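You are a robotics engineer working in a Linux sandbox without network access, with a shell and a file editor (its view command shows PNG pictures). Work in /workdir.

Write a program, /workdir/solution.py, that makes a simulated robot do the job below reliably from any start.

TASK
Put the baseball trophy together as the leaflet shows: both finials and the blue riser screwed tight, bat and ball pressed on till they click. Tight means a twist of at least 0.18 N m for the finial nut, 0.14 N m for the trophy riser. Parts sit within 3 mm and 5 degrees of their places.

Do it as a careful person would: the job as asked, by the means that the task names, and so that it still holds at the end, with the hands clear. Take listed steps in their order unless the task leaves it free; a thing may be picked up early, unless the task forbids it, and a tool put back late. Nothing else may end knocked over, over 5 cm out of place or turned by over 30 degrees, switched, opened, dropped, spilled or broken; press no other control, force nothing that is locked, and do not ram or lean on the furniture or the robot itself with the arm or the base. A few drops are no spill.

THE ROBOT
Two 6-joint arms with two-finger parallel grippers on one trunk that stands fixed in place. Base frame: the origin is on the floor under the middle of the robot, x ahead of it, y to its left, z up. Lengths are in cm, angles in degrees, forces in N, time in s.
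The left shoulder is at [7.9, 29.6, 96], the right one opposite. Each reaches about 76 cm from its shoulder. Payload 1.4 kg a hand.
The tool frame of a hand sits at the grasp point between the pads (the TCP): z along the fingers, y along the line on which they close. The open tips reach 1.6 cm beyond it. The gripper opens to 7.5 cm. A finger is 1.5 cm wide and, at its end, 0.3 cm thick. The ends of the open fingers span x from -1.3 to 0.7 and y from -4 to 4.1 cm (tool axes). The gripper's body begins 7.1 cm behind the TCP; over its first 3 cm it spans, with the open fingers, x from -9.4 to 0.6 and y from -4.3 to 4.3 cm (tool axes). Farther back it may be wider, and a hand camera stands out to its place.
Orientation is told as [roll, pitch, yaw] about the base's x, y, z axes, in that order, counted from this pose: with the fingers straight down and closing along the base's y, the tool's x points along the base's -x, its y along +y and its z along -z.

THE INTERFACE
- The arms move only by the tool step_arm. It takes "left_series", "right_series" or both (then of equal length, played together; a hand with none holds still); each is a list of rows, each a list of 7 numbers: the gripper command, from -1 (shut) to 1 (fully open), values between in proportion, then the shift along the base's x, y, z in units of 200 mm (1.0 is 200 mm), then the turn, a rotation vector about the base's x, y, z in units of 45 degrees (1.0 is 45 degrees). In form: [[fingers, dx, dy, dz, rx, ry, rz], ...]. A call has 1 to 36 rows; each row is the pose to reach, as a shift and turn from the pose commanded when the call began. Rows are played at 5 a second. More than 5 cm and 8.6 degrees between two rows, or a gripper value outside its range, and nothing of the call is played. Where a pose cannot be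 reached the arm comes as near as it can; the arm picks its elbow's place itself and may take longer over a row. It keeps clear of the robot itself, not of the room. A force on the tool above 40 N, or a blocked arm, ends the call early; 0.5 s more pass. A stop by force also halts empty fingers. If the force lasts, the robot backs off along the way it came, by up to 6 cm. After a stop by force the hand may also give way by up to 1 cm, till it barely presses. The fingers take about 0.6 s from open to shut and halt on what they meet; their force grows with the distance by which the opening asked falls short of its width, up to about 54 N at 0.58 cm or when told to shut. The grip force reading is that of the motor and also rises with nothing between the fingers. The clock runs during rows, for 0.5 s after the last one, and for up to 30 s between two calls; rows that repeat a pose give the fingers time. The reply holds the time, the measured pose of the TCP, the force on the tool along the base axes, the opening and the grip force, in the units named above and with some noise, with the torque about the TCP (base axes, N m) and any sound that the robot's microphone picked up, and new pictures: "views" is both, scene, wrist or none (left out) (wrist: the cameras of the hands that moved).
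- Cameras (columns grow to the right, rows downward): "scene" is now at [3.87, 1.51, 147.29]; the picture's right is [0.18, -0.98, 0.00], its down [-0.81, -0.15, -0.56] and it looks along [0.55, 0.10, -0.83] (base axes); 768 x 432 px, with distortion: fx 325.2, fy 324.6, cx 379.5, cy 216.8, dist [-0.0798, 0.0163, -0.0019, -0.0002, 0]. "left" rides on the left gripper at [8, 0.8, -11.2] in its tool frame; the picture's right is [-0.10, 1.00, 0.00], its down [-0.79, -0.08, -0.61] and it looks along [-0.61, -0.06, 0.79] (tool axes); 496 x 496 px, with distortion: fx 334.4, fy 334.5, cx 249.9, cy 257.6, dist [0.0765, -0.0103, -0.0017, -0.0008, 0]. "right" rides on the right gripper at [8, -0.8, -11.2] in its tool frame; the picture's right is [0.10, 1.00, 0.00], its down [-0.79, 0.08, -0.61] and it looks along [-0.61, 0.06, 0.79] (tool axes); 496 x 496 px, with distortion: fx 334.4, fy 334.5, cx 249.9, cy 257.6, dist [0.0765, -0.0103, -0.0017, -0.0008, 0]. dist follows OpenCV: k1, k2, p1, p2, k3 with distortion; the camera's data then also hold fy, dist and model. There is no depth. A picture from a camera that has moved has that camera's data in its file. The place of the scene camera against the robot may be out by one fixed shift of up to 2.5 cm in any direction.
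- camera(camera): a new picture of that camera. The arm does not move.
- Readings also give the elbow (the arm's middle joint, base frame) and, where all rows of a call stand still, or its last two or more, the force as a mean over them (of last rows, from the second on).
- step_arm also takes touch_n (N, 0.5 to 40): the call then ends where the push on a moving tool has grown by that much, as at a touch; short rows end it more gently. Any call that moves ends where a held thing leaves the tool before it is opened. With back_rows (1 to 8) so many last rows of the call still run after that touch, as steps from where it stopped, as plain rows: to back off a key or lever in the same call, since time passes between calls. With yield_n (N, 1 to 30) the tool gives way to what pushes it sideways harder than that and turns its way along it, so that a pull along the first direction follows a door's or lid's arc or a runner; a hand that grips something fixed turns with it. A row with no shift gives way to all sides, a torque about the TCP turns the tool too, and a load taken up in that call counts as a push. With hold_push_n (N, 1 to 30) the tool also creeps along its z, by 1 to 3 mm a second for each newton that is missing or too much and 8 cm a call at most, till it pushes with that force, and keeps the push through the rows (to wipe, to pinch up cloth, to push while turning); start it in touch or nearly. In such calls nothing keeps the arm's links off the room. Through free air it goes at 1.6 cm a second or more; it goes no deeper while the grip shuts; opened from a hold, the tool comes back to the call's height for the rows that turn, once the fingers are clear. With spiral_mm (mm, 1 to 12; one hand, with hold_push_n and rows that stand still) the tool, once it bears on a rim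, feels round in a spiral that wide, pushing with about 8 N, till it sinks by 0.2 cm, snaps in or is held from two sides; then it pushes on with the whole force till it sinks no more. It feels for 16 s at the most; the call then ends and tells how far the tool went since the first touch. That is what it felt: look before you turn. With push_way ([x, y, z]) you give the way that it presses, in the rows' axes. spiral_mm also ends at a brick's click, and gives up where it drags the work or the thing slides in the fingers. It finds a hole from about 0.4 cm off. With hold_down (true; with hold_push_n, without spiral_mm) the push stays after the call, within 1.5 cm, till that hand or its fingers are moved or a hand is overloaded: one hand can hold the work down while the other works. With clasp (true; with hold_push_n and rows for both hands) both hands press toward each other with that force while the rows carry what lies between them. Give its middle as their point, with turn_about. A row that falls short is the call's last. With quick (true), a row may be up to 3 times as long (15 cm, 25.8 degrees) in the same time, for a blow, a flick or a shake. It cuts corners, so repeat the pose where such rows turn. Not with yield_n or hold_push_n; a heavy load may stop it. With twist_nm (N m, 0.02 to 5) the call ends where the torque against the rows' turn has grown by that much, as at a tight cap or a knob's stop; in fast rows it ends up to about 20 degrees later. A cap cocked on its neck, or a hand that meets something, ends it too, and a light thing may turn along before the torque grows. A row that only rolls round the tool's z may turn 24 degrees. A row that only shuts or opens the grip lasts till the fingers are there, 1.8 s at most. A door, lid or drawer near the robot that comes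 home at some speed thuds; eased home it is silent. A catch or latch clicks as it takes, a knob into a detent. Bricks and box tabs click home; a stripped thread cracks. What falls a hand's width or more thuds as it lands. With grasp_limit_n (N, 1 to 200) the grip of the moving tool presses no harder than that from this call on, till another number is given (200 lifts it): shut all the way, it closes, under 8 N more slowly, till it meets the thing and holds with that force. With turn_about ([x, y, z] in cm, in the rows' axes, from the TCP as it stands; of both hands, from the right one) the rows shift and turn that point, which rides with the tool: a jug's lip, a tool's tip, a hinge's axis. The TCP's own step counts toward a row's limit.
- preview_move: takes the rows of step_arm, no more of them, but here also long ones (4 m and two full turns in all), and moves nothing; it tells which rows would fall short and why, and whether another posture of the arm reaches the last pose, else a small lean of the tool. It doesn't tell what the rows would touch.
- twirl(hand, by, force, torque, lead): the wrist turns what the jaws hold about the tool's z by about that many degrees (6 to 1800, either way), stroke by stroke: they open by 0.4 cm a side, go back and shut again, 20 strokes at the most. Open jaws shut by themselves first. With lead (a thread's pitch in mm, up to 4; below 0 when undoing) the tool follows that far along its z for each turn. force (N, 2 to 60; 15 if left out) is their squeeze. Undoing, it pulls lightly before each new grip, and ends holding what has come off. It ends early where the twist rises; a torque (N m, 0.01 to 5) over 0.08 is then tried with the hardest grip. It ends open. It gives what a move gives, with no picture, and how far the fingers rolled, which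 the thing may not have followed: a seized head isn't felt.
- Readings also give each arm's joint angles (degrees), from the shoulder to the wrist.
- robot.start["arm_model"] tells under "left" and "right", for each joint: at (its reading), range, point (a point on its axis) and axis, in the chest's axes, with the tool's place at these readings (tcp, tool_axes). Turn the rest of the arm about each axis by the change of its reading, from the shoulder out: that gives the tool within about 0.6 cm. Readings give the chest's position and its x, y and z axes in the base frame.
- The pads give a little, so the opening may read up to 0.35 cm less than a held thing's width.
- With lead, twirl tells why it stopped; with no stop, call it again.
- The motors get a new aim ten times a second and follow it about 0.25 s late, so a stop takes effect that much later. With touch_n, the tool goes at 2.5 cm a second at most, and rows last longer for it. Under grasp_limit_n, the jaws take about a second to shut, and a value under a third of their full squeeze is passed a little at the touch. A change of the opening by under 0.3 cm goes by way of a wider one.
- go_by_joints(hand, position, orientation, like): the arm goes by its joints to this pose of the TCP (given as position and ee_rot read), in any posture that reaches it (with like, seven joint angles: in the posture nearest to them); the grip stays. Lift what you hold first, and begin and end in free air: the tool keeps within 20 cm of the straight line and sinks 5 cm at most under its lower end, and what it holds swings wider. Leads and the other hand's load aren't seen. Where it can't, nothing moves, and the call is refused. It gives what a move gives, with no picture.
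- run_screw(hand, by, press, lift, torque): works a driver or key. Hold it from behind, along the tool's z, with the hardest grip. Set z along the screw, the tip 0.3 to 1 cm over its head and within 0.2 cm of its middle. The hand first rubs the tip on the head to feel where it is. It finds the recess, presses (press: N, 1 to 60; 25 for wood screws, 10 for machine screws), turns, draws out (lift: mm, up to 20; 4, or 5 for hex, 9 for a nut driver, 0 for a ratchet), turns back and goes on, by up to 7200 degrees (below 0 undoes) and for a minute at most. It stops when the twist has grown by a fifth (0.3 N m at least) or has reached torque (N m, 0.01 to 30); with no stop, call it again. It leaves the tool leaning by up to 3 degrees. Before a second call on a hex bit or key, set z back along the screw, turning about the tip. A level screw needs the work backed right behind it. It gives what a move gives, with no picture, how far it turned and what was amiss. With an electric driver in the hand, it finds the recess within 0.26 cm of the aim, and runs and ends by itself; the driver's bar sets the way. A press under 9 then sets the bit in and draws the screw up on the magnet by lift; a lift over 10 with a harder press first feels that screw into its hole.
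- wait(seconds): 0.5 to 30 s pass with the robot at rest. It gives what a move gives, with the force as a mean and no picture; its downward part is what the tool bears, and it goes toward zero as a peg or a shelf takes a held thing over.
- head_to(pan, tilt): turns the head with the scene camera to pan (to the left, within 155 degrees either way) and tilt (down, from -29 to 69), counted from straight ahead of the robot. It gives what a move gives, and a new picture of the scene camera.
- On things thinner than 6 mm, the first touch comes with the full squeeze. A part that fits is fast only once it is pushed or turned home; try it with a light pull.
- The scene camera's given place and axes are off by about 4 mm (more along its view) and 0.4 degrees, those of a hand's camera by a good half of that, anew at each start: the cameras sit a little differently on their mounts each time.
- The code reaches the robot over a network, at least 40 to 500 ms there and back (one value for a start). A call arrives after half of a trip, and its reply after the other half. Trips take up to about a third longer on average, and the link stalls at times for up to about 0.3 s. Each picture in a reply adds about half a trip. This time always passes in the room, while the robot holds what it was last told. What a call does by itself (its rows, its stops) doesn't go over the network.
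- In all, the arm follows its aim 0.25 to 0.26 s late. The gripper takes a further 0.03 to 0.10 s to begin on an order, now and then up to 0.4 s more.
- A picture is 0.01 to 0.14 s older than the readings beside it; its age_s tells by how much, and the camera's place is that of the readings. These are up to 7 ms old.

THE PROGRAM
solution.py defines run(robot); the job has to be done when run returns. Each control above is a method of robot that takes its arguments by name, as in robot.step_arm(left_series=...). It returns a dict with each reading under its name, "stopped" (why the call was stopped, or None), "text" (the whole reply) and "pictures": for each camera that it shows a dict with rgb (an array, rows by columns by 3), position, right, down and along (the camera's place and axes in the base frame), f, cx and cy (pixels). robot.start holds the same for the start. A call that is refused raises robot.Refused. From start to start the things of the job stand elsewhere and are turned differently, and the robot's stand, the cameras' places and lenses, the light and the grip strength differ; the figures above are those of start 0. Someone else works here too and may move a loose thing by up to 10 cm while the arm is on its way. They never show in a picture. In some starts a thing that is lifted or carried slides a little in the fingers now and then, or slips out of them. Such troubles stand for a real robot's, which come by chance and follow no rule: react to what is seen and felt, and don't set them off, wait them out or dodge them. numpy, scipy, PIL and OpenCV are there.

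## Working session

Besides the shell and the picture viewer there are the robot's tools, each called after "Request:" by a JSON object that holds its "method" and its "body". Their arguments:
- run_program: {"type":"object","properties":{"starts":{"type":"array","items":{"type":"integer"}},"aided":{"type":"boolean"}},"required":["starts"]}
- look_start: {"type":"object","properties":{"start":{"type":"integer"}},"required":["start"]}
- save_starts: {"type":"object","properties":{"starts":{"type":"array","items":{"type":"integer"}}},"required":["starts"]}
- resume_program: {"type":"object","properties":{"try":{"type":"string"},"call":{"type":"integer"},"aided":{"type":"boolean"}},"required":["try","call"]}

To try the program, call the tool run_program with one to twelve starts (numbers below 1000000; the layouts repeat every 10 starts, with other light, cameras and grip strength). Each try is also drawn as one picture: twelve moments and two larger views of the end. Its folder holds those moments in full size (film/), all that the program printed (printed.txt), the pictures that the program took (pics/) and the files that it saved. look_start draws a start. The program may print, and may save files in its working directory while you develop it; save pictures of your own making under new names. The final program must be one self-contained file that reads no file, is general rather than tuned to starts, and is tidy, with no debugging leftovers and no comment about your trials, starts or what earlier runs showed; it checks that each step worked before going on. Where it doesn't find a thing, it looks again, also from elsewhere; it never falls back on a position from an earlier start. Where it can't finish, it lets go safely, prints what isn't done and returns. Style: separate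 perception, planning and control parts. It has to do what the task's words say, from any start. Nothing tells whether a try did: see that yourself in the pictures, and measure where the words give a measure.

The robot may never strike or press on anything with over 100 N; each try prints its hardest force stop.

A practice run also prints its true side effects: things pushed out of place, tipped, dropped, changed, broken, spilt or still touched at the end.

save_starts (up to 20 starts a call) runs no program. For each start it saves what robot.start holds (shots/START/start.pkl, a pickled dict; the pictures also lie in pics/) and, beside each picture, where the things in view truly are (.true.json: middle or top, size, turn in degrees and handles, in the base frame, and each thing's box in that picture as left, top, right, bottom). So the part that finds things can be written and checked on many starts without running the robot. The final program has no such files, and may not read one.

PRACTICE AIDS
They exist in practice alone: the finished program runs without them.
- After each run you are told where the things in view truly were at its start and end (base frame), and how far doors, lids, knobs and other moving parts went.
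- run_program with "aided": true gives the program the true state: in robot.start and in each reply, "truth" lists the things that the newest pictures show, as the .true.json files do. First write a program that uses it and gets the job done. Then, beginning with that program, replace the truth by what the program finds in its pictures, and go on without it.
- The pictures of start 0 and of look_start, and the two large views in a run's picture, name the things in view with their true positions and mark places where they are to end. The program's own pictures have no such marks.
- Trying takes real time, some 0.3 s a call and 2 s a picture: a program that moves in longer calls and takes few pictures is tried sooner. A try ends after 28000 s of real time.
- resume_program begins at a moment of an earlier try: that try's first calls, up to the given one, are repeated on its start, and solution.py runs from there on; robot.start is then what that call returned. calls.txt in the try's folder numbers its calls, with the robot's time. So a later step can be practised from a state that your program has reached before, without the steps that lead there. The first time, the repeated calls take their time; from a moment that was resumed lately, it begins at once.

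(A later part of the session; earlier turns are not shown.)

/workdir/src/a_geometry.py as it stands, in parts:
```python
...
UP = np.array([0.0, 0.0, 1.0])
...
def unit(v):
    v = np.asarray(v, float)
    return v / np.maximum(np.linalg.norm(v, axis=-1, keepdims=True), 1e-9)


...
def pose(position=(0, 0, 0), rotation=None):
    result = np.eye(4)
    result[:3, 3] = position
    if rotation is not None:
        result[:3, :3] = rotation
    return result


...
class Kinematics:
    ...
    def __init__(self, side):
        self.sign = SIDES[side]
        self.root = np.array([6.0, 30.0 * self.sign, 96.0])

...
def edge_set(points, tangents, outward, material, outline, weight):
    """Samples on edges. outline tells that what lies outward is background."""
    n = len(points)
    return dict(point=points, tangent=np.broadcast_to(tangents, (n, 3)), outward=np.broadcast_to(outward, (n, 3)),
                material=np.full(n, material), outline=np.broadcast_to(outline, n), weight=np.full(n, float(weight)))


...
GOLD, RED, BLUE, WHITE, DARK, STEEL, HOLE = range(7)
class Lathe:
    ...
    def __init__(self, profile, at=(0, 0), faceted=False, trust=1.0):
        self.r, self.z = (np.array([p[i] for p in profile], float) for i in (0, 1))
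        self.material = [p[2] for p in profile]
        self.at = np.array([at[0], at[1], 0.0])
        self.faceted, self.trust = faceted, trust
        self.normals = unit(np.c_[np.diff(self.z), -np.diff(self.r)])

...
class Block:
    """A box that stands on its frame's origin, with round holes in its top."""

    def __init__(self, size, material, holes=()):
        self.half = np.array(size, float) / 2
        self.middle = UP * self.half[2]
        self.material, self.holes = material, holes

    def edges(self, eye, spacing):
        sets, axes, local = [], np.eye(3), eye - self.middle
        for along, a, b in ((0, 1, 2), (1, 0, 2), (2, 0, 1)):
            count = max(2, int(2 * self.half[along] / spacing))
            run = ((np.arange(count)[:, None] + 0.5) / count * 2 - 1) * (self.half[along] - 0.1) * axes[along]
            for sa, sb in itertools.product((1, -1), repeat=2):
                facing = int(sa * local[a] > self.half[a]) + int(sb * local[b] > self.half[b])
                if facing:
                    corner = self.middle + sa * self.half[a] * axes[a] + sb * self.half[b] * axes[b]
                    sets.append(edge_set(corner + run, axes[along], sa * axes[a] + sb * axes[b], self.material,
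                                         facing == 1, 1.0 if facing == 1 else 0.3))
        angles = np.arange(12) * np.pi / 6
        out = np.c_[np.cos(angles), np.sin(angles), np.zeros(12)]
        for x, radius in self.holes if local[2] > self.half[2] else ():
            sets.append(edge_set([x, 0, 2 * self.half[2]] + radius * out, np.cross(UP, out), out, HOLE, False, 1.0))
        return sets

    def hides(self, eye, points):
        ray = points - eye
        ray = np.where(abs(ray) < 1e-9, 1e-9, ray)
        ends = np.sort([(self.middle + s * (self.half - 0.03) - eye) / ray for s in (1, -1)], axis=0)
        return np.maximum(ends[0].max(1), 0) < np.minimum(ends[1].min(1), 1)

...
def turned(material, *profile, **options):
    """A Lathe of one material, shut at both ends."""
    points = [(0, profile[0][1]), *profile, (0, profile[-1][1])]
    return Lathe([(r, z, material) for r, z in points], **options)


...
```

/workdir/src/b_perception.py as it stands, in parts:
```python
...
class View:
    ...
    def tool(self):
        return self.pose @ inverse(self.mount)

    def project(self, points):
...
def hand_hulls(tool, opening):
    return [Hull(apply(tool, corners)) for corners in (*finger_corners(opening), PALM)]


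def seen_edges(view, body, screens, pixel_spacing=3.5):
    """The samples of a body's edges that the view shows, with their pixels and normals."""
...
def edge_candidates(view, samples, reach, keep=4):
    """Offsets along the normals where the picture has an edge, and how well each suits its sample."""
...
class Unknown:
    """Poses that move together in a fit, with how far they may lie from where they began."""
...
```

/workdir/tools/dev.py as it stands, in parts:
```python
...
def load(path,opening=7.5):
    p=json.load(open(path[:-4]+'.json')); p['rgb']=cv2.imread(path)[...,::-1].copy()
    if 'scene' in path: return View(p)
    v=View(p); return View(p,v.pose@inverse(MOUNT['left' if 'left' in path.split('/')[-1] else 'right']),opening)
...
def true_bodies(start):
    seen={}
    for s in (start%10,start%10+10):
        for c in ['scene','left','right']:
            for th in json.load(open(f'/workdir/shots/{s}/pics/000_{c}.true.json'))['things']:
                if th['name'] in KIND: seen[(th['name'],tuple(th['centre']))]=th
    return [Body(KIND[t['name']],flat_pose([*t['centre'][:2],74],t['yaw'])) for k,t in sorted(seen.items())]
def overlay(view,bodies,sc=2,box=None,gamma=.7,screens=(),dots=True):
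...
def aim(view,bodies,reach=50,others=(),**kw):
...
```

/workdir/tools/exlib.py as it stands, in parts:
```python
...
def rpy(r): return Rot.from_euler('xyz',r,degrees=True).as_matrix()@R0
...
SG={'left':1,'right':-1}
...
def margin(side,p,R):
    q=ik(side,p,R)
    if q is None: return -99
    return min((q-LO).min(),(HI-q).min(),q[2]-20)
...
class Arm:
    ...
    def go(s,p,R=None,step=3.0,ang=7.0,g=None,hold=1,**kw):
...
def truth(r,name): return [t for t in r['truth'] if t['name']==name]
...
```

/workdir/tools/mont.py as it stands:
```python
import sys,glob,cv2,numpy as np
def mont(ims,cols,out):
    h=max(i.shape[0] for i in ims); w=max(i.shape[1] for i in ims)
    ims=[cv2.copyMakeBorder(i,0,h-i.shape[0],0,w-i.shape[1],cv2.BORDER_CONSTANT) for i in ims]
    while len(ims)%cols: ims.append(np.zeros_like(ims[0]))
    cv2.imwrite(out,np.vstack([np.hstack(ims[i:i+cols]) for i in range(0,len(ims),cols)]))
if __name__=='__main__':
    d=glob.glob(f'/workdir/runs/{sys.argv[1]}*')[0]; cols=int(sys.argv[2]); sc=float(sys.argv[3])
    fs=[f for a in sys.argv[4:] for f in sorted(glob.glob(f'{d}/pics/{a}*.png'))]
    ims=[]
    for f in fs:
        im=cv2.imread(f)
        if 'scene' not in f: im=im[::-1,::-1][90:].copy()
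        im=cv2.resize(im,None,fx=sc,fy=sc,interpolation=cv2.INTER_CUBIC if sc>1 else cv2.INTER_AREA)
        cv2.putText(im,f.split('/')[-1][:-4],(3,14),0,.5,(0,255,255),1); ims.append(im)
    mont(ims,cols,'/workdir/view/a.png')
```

View /workdir/view/a.png

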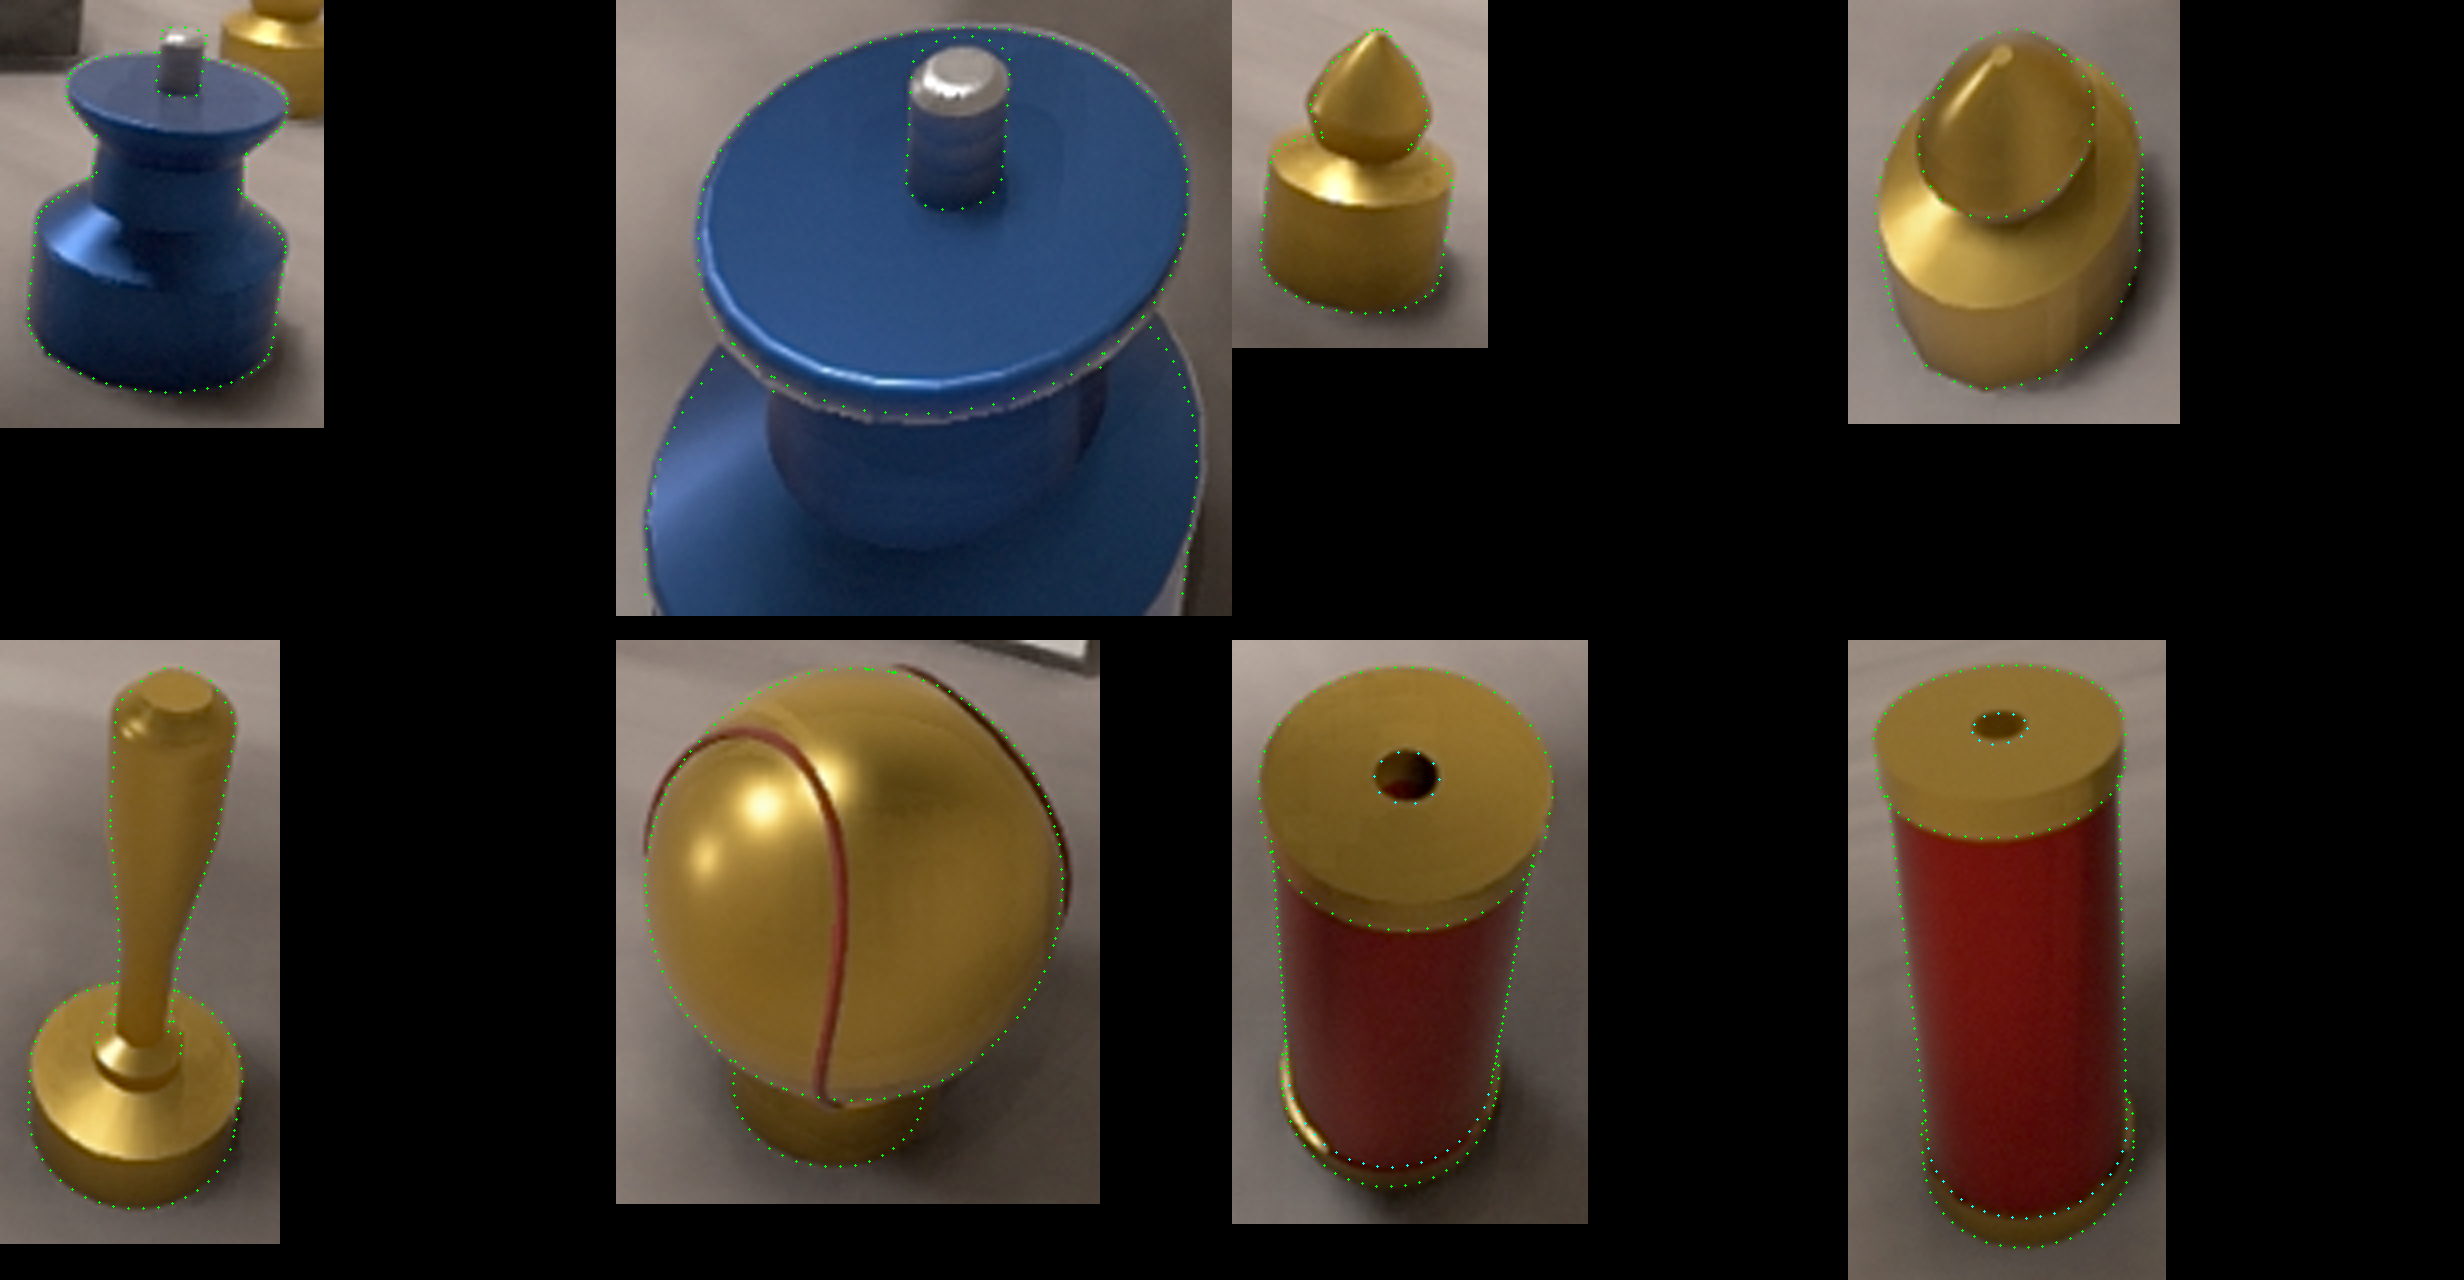

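View /workdir/view/b.png

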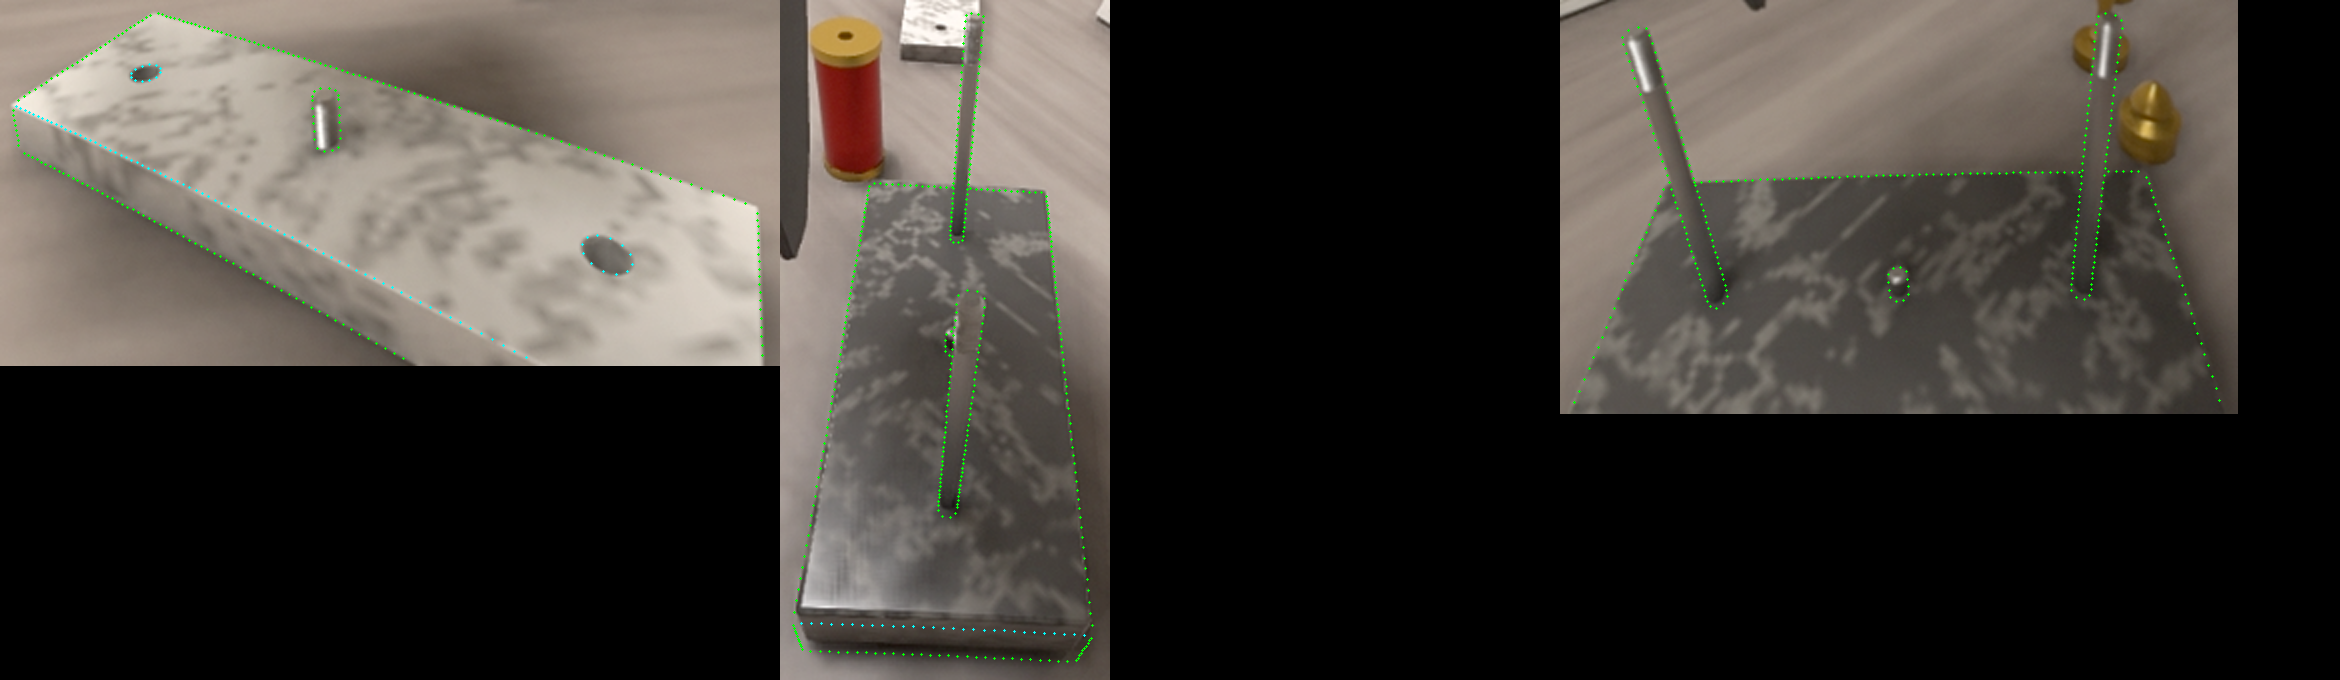

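```bash
cd /workdir; cat tools/exlib.py > solution.py; cat >> solution.py <<'EOF'
def run(robot):
    rng=np.random.default_rng(1)
    b=np.array(truth(robot.start,'trophy base')[0]['centre']); b[2]=79
    for side in ('right','left'):
        A=Arm(robot,side); home=(A.p.copy(),A.R.copy())
        A.go(A.p+[3,0,0],rpy([0,-15,0]))
        n=0
        while n<16:
            a=np.degrees(np.arctan2(b[1]-30*SG[side],b[0]-6))+rng.uniform(-70,70)
            O=rpy([rng.uniform(-10,10),-rng.uniform(-5,30),a])
            d=rng.uniform(21,32)
            ax=O@np.array([-.45,0,.89])
            cam=b-d*ax; p=cam-O@np.array([8,0,-11.2])
            if p[2]<91 or cam[2]<93 or margin(side,p,O)<6: continue
            ok=all(margin(side,A.p+(p-A.p)*t,Rot.from_rotvec(Rot.from_matrix(O@A.R.T).as_rotvec()*t).as_matrix()@A.R)>1 for t in np.linspace(0,1,8))
            if not ok: continue
            n+=1
            A.go(p,O,hold=3,views='wrist')
            if n in(5,11):
                for dd in ([.5,0,0],[-1.5,0,0],[0,1.5,0],[0,-1.5,0]):
                    A.go(A.p+dd,hold=2,views='wrist')
        A.go(home[0]+[3,0,0],rpy([0,-15,0]))
EOF
```

```text
(no output)
```

Request:
{"method": "run_program", "body": {"starts": [3,18], "aided": true}}

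```text
start 3: the program ran to its end; ended at 112 s after 52 calls; force stops 0; side effects: none; picture: runs/009_start3/film.png
truly, at the start (base frame, cm): trophy base middle [44.9, 1.7, 81.0], turned -133.0 degrees; trophy column middle [33.2, 1.9, 78.0], turned 74.0 degrees; trophy column middle [50.0, 15.5, 78.0], turned 94.0 degrees; marble slab middle [65.5, 25.9, 75.3], turned -133.0 degrees; little bat middle [48.3, -14.5, 77.6], turned -71.0 degrees; finial nut middle [43.8, -11.5, 75.7], turned -23.0 degrees; finial nut middle [50.9, -19.7, 75.7], turned -153.0 degrees; trophy riser middle [34.4, -15.0, 76.2], turned -138.0 degrees; trophy ball middle [58.2, -22.7, 76.9], turned -81.0 degrees; red tape gun middle [56.8, 47.2, 76.9], turned 7.0 degrees; brown carton right bottom flap middle [44.7, 70.5, 74.4], turned to -0.0 degrees (shut 90.0, open 0.0); brown carton back bottom flap middle [44.5, 74.1, 75.1], turned to 0.0 degrees (shut 90.0, open 0.0); brown carton right wall middle [53.7, 70.0, 74.4], turned to 2.0 degrees (shut 90.0, open 0.0); brown carton back wall middle [53.9, 73.5, 75.1], turned to 178.0 degrees (shut 90.0, open 0.0)
truly, at the end (base frame, cm): trophy base middle [44.9, 1.7, 81.0], turned -133.0 degrees; trophy column middle [33.2, 1.9, 78.0], turned 74.0 degrees; trophy column middle [50.0, 15.5, 78.0], turned 94.0 degrees; marble slab middle [65.5, 25.9, 75.3], turned -133.0 degrees; little bat middle [48.3, -14.5, 77.6], turned -71.0 degrees; finial nut middle [43.8, -11.5, 75.7], turned -23.0 degrees; finial nut middle [50.9, -19.7, 75.7], turned -153.0 degrees; trophy riser middle [34.4, -15.0, 76.2], turned -138.0 degrees; trophy ball middle [58.2, -22.7, 76.9], turned -81.0 degrees; red tape gun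 middle [56.8, 47.2, 76.9], turned 7.0 degrees; brown carton right bottom flap middle [44.7, 70.5, 74.4], turned to -0.0 degrees (shut 90.0, open 0.0); brown carton back bottom flap middle [44.5, 74.1, 75.1], turned to 0.0 degrees (shut 90.0, open 0.0); brown carton back wall middle [53.9, 73.5, 75.1], turned to 178.0 degrees (shut 90.0, open 0.0)
truly, parts that move: brown carton right bottom flap turns from 90 (shut) to 0 (open) degrees: -0 at the start, -0 to -0 on the way, -0 at the end; brown carton back bottom flap turns from 90 (shut) to 0 (open) degrees: 0 at the start, 0 to 0 on the way, 0 at the end; brown carton right wall turns from 90 (shut) to 0 (open) degrees: 2 at the start, 2 to 2 on the way, 2 at the end; brown carton back wall turns from 90 (shut) to 0 (open) degrees: 178 at the start, 178 to 178 on the way, 178 at the end
.98] [  8.9 -23.4 -56. ] err [ 0.06  0.07 -0.37] dq [-0.53  1.25 -0.92  0.99 -1.01 -0.82] F [4.3, -2.0, 0.4] w 7.51 0.0 stop None
85.1 left cmd [43.71  8.03 91.69] [ -0.5  -8.5 -78.4] err [-0.24 -0.05  0.37] dq [ 0.5  -1.15  1.11 -0.61  0.92  1.06] F [-6.5, 4.0, -1.7] w 7.51 0.0 stop None
86.7 left cmd [44.34  9.2  91.4 ] [ -8.  -11.7 -71. ] err [0.13 0.15 0.48] dq [ 0.15 -1.51  1.38 -1.1   0.92 -0.67] F [-5.9, 2.8, -2.0] w 7.51 0.1 stop None
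90.0 left cmd [39.58  3.57 91.2 ] [-5.7 -6.3 -6.4] err [-0.01  0.19 -0.99] dq [-0.45  1.9  -0.73  0.6  -0.85 -0.89] F [6.7, -3.5, 1.6] w 7.51 0.0 stop None
91.5 left cmd [37.8   3.34 92.4 ] [ -1.2  -9.6 -10.6] err [-0.02 -0.16 -0.63] dq [-0.07  1.49 -0.89  0.46 -0.75 -0.45] F [5.9, -4.4, 1.4] w 7.51 0.0 stop None
92.9 left cmd [36.2   2.26 94.21] [ 1.1 -9.8 -5.8] err [-0.26  0.13 -1.5 ] dq [-0.19  1.63  0.94 -0.55 -0.94 -1.03] F [0.2, -0.1, -2.4] w 7.51 0.1 stop None
94.2 left cmd [36.7   2.26 94.21] [ 1.1 -9.8 -5.8] err [-0.34 -0.05 -0.98] dq [ 0.03  0.65  1.24 -0.8  -0.89 -0.39] F [-1.6, 1.4, -2.2] w 7.51 0.0 stop None
95.5 left cmd [35.2   2.26 94.21] [ 1.1 -9.8 -5.8] err [ 0.16  0.05 -0.7 ] dq [-0.5   1.63 -0.87  0.47 -0.86 -0.79] F [5.2, -4.8, 1.4] w 7.51 0.0 stop None
96.7 left cmd [35.2   3.76 94.21] [ 1.1 -9.8 -5.8] err [-0.34 -0.42 -0.7 ] dq [ 0.41  1.58 -0.74  0.63 -0.73  0.62] F [5.1, -5.0, 1.3] w 7.51 0.0 stop None
98.0 left cmd [35.2   2.26 94.21] [ 1.1 -9.8 -5.8] err [-0.02  0.21  0.13] dq [-0.51 -0.76  0.88 -0.52 -0.89 -0.76] F [-2.9, 4.3, -2.3] w 7.51 0.1 stop None
100.0 left cmd [38.48  1.77 95.29] [-5.6 -0.8 13.8] err [-0.09  0.21  0.47] dq [ 0.2  -1.4   1.06 -0.56  0.82 -0.67] F [-6.5, 5.0, -3.4] w 7.51 0.1 stop None
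101.9 left cmd [37.3   3.02 95.29] [-2.1 -5.1 -5.2] err [ 0.05  0.01 -0.47] dq [-0.4   1.11 -0.61  0.52 -0.72  0.57] F [5.0, -3.5, 2.1] w 7.51 0.1 stop None
104.0 left cmd [32.51  3.98 91.  ] [  6.1 -26.1 -18.3] err [-0.07  0.04 -0.5 ] dq [-0.53  1.1  -0.58  0.71 -1.18  0.46] F [3.7, -4.5, 0.3] w 7.51 0.1 stop None
106.8 left cmd [41.08  8.65 94.2 ] [  0.6  -7.7 -62.5] err [-0.14  0.06  0.4 ] dq [ 0.3  -1.31  1.17 -0.75  0.83  0.75] F [-6.2, 3.6, -1.9] w 7.51 0.0 stop None
108.7 left cmd [41.88 13.19 92.07] [  1.2 -22.2 -77. ] err [ 0.    0.11 -0.59] dq [ 0.28  1.4  -0.81  0.71  1.11  0.79] F [5.8, -2.8, 1.3] w 7.51 0.1 stop None
111.8 left cmd [31.24 43.4  96.64] [  0. -15.   0.] err [ 0.   -0.27 -0.54] dq [ 0.24 -0.08  1.3  -1.03 -0.57 -0.75] F [-2.9, -0.8, -2.9] w 7.51 0.0 stop None

start 18: the program ran to its end; ended at 141 s after 52 calls; force stops 0; side effects: none; picture: runs/009_start18/film.png
truly, at the start (base frame, cm): trophy base middle [55.8, 13.1, 81.0], turned -104.0 degrees; trophy column middle [57.6, 30.5, 78.0], turned 20.0 degrees; trophy column middle [52.7, 35.7, 78.0], turned 6.0 degrees; marble slab middle [71.9, 38.5, 75.3], turned -102.0 degrees; little bat middle [42.7, 16.9, 77.6], turned 98.0 degrees; finial nut middle [59.7, -8.0, 75.7], turned 1.0 degrees; finial nut middle [58.2, -22.6, 75.7], turned 144.0 degrees; trophy riser middle [49.6, -1.5, 76.2], turned 28.0 degrees; trophy ball middle [48.3, -20.7, 76.9], turned 30.0 degrees
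truly, at the end (base frame, cm): trophy base middle [55.8, 13.1, 81.0], turned -104.0 degrees; trophy column middle [57.6, 30.5, 78.0], turned 20.0 degrees; trophy column middle [52.7, 35.7, 78.0], turned 6.0 degrees; marble slab middle [71.9, 38.5, 75.3], turned -102.0 degrees; little bat middle [42.7, 16.9, 77.6], turned 98.0 degrees; finial nut middle [59.7, -8.0, 75.7], turned 1.0 degrees; finial nut middle [58.2, -22.6, 75.7], turned 144.0 degrees; trophy riser middle [49.6, -1.5, 76.2], turned 28.0 degrees; trophy ball middle [48.3, -20.7, 76.9], turned 30.0 degrees
] err [-0.22 -0.14  0.32] dq [ 0.46 -1.28  1.49 -0.92  0.75  0.84] F [-6.3, 0.2, -2.4] w 7.5 0.0 stop None
98.2 left cmd [46.64 14.05 92.2 ] [  0.1 -15.5  -6. ] err [ 0.21  0.06 -0.86] dq [-0.31  1.55 -0.56 -0.11 -0.57 -0.88] F [6.0, -1.9, 0.6] w 7.5 0.0 stop None
100.7 left cmd [48.6  15.68 91.5 ] [  3.2 -12.6 -25.5] err [-0.24 -0.22  0.36] dq [ 0.49 -1.2   1.21 -0.66  0.57  0.87] F [-6.1, 2.5, -1.9] w 7.5 0.1 stop None
104.6 left cmd [45.86  3.78 91.35] [  3.4 -27.4  38.9] err [-0.28  0.11  0.56] dq [-0.17 -2.2   2.56 -1.43 -0.82 -1.03] F [-7.3, 7.6, -2.9] w 7.5 0.0 stop None
108.5 left cmd [47.8  16.14 93.77] [  1.7 -10.2 -23.9] err [-0.03 -0.08 -0.07] dq [ 0.24 -0.37  0.77 -0.68  0.53  0.66] F [-1.0, -0.1, -0.1] w 7.5 0.1 stop None
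111.6 left cmd [51.57 18.26 91.09] [  5.7 -10.2 -61.9] err [-0.38  0.11  0.9 ] dq [ 0.13 -1.68  0.9   0.28  0.49  0.64] F [-4.5, 0.5, -0.9] w 7.5 0.0 stop None
113.4 left cmd [52.07 18.26 91.09] [  5.7 -10.2 -61.9] err [-0.33 -0.02  0.5 ] dq [ 0.26 -1.69  1.86 -0.82  0.47  0.59] F [-8.5, 1.9, -2.0] w 7.5 0.1 stop None
115.3 left cmd [50.57 18.26 91.09] [  5.7 -10.2 -61.9] err [-0.01  0.21 -1.07] dq [-0.13  2.06 -1.11  0.82  0.37  0.13] F [6.6, -2.2, 0.7] w 7.5 0.0 stop None
117.2 left cmd [50.57 19.76 91.09] [  5.7 -10.2 -61.9] err [-0.11  0.04 -0.92] dq [ 0.1   1.83 -1.04  0.86  0.45  0.75] F [7.2, -3.1, 0.4] w 7.5 0.0 stop None
119.2 left cmd [50.57 18.26 91.09] [  5.7 -10.2 -61.9] err [-0.4   0.52 -0.94] dq [-0.37  0.62  1.03  0.07  0.19 -0.5 ] F [-1.0, 1.3, -1.5] w 7.5 0.0 stop None
122.1 left cmd [46.22 16.79 91.48] [  6.6 -19.5 -30.9] err [ 0.01  0.11 -0.76] dq [-0.3   1.53 -0.74  0.65 -0.59 -0.76] F [5.9, -2.2, 0.5] w 7.5 0.0 stop None
125.7 left cmd [46.67  7.34 91.38] [  8.5 -20.7  20. ] err [-0.22  0.13  0.56] dq [-0.26 -1.36  1.04 -0.25 -0.85 -0.72] F [-6.8, 5.7, -2.6] w 7.5 0.1 stop None
129.9 left cmd [50.5  21.22 92.06] [ -4.6 -16.9 -49.6] err [-0.09  0.03  0.41] dq [ 0.17 -1.23  1.15 -0.8   0.62  0.68] F [-8.4, 0.7, -3.6] w 7.5 0.0 stop None
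132.5 left cmd [53.13 24.41 92.62] [  0.8 -20.3 -77.8] err [-0.1  -0.25  0.5 ] dq [ 0.61 -1.33  1.21 -0.95  0.92  1.04] F [-7.8, -0.2, -2.4] w 7.5 0.1 stop None
136.4 left cmd [48.97 16.72 93.91] [ -8.2  -6.5 -11. ] err [-0.01  0.11  0.63] dq [-0.32 -1.34  0.93 -0.54 -0.66 -0.62] F [-10.5, 3.2, -3.7] w 7.5 0.2 stop None
140.5 left cmd [27.39 48.62 96.35] [  0. -15.   0.] err [ 0.03  0.24 -0.19] dq [ 0.07  0.96 -0.55  0.08  0.82  0.76] F [2.4, 1.9, 1.4] w 7.5 0.2 stop None
```

```bash
cd /workdir; python3 - <<'EOF'
import re
s=open('src/a_geometry.py').read()
old=s[s.index("    def __init__(self, size, material, holes=()):"):s.index("        angles = np.arange(12) * np.pi / 6")]
new='''    def __init__(self, size, material, holes=(), rounding=0.0):
        self.half = np.array(size, float) / 2
        self.middle = UP * self.half[2]
        self.material, self.holes, self.rounding = material, holes, rounding

    def edges(self, eye, spacing):
        sets, axes, local, core = [], np.eye(3), eye - self.middle, self.half - self.rounding
        for along, a, b in ((0, 1, 2), (1, 0, 2), (2, 0, 1)):
            count = max(2, int(2 * self.half[along] / spacing))
            run = ((np.arange(count)[:, None] + 0.5) / count * 2 - 1) * (core[along] - 0.1) * axes[along]
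            for sa, sb in itertools.product((1, -1), repeat=2):
                facing = int(sa * local[a] > self.half[a]) + int(sb * local[b] > self.half[b])
                if facing:
                    corner = sa * core[a] * axes[a] + sb * core[b] * axes[b]
                    out = unit(sa * axes[a] + sb * axes[b])
                    if facing == 1:
                        side = unit(np.cross(axes[along], local - corner))
                        out = side * np.sign(side @ out)
                    sets.append(edge_set(self.middle + corner + run + self.rounding * out, axes[along], out,
                                         self.material, facing == 1, 1.0 if facing == 1 else 0.3))
'''
s=s.replace(old,new)
s=s.replace("""        ends = np.sort([(self.middle + s * (self.half - 0.03) - eye) / ray for s in (1, -1)], axis=0)""","""        core = self.half - 0.03 - 0.3 * self.rounding
        ends = np.sort([(self.middle + s * core - eye) / ray for s in (1, -1)], axis=0)""")
open('src/a_geometry.py','w').write(s)
EOF
cat > tools/calib.py <<'EOF'
exec(open('/workdir/tools/dev.py').read())
def shape_fit(kind,make,p0,items,iters=5,prior=.15):
    p0=np.array(p0,float); p=p0.copy()
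    for it in range(iters):
        H=np.diag(np.ones(len(p))/np.broadcast_to(prior,len(p))**2); g=H@(p0-p); tot=[]
        for v,b,others in items:
            b.solids=make(p)
            u=Unknown([v],[1,1,1,3,3,3],origin=b.position)
            sup=fit([v],[b],[u],reaches=(5,3,2),screens=others)[v,b]; tot.append(sup[0])
            if sup[0]<.45 or sup[1]<30: continue
            eye=v.pose[:3,3]; sp=3.5*max(np.linalg.norm(b.position+b.pose[:3,2]*2-eye),8)/v.focal[0]
            S=seen_edges(v,b,[b,*hand_hulls(v.tool(),v.opening),*others])
            A=b.edges(eye,sp)['point']
            idx=[np.argmin(((A-x)**2).sum(1)) for x in S['point']]
            off,suit=edge_candidates(v,S,3)
            m=suit*np.exp(-.5*(off/1.2)**2); sh=m/(m.sum(1,keepdims=True)+.25); w=sh.sum(1)*S['weight']; t=(sh*off).sum(1)/np.maximum(sh.sum(1),1e-9)
            pull=np.stack([((v.project(S['point']+.01*a)-S['pixel'])*S['normal']).sum(1) for a in np.eye(3)],1)*100
            Jc=np.c_[pull,np.radians(np.cross(S['point']-b.position,pull))]
            Js=[]
            for k in range(len(p)):
                b.solids=make(p+np.eye(len(p))[k]*1e-6); A2=b.edges(eye,sp)['point']
                Js.append(((A2-A)[idx]*pull).sum(1)*1e6 if len(A2)==len(A) else np.zeros(len(idx)))
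            b.solids=make(p); Js=np.array(Js).T
            C=np.linalg.inv(Jc.T@(Jc*w[:,None])+np.eye(6)*.1); X=Js.T@(Jc*w[:,None])
            H+=Js.T@(Js*w[:,None])-X@C@X.T; g+=Js.T@(w*t)-X@C@(Jc.T@(w*t))
        p=p+np.linalg.solve(H,g); print(kind,np.round(p,3).tolist(),'sup',round(np.mean(tot),3),len(tot))
    print('  sd',np.sqrt(np.diag(np.linalg.inv(H))).round(3).tolist())
    return p
EOF
cat > /tmp/t2.py <<'EOF'
exec(open('/workdir/tools/calib.py').read())
items=[];D={}
for run,st in (('009_start3',3),('009_start18',18)):
    B=true_bodies(st); base=[b for b in B if b.kind=='base'][0]; others=[b for b in B if b is not base]
    for f in sorted(glob.glob(f'/workdir/runs/{run}/pics/*.png'))[3:]:
        v=load(f); v.read=v.pose.copy(); r=aim(v,[base],50,others); items.append((v,base,others)); D[f]=v
        if r[0]<.6: print(f,r)
def make(p):
    H,rx,rr,top,b,peg,pr,W=p
    return [Block((18,W,H),DARK,rounding=b),turned(STEEL,(pr,H),(pr,H+peg),trust=.5),*[turned(STEEL,(rr,H),(rr,top),at=(x,0)) for x in (rx,-rx)]]
p=shape_fit('base',make,[3,5.8,.3,13.9,.1,.8,.3,8.5],items,7,[.3,.3,.1,.1,.1,.1,.05,.02])
pickle.dump({f:(v.read,v.pose) for f,v in D.items()},open('/tmp/poses.pkl','wb'))
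mont([overlay(v,[b],2,'auto',screens=o) for v,b,o in items[3::16]],3,'/workdir/view/a.png')
EOF
time python3 /tmp/t2.py
```

```text
base [3.023, 5.81, 0.272, 13.814, 0.125, 0.759, 0.254, 8.477] sup 0.807 96
base [3.045, 5.811, 0.266, 13.772, 0.147, 0.71, 0.231, 8.47] sup 0.812 96
base [3.057, 5.812, 0.264, 13.745, 0.156, 0.673, 0.221, 8.468] sup 0.814 96
base [3.063, 5.811, 0.264, 13.726, 0.162, 0.643, 0.217, 8.466] sup 0.814 96
base [3.067, 5.811, 0.264, 13.715, 0.166, 0.624, 0.215, 8.465] sup 0.814 96
base [3.07, 5.811, 0.264, 13.707, 0.167, 0.607, 0.216, 8.465] sup 0.814 96
base [3.072, 5.81, 0.264, 13.702, 0.169, 0.591, 0.217, 8.464] sup 0.814 96
  sd [0.008, 0.003, 0.001, 0.01, 0.013, 0.017, 0.006, 0.005]
real	1m44.547s
user	1m38.491s
sys	0m2.101s
```

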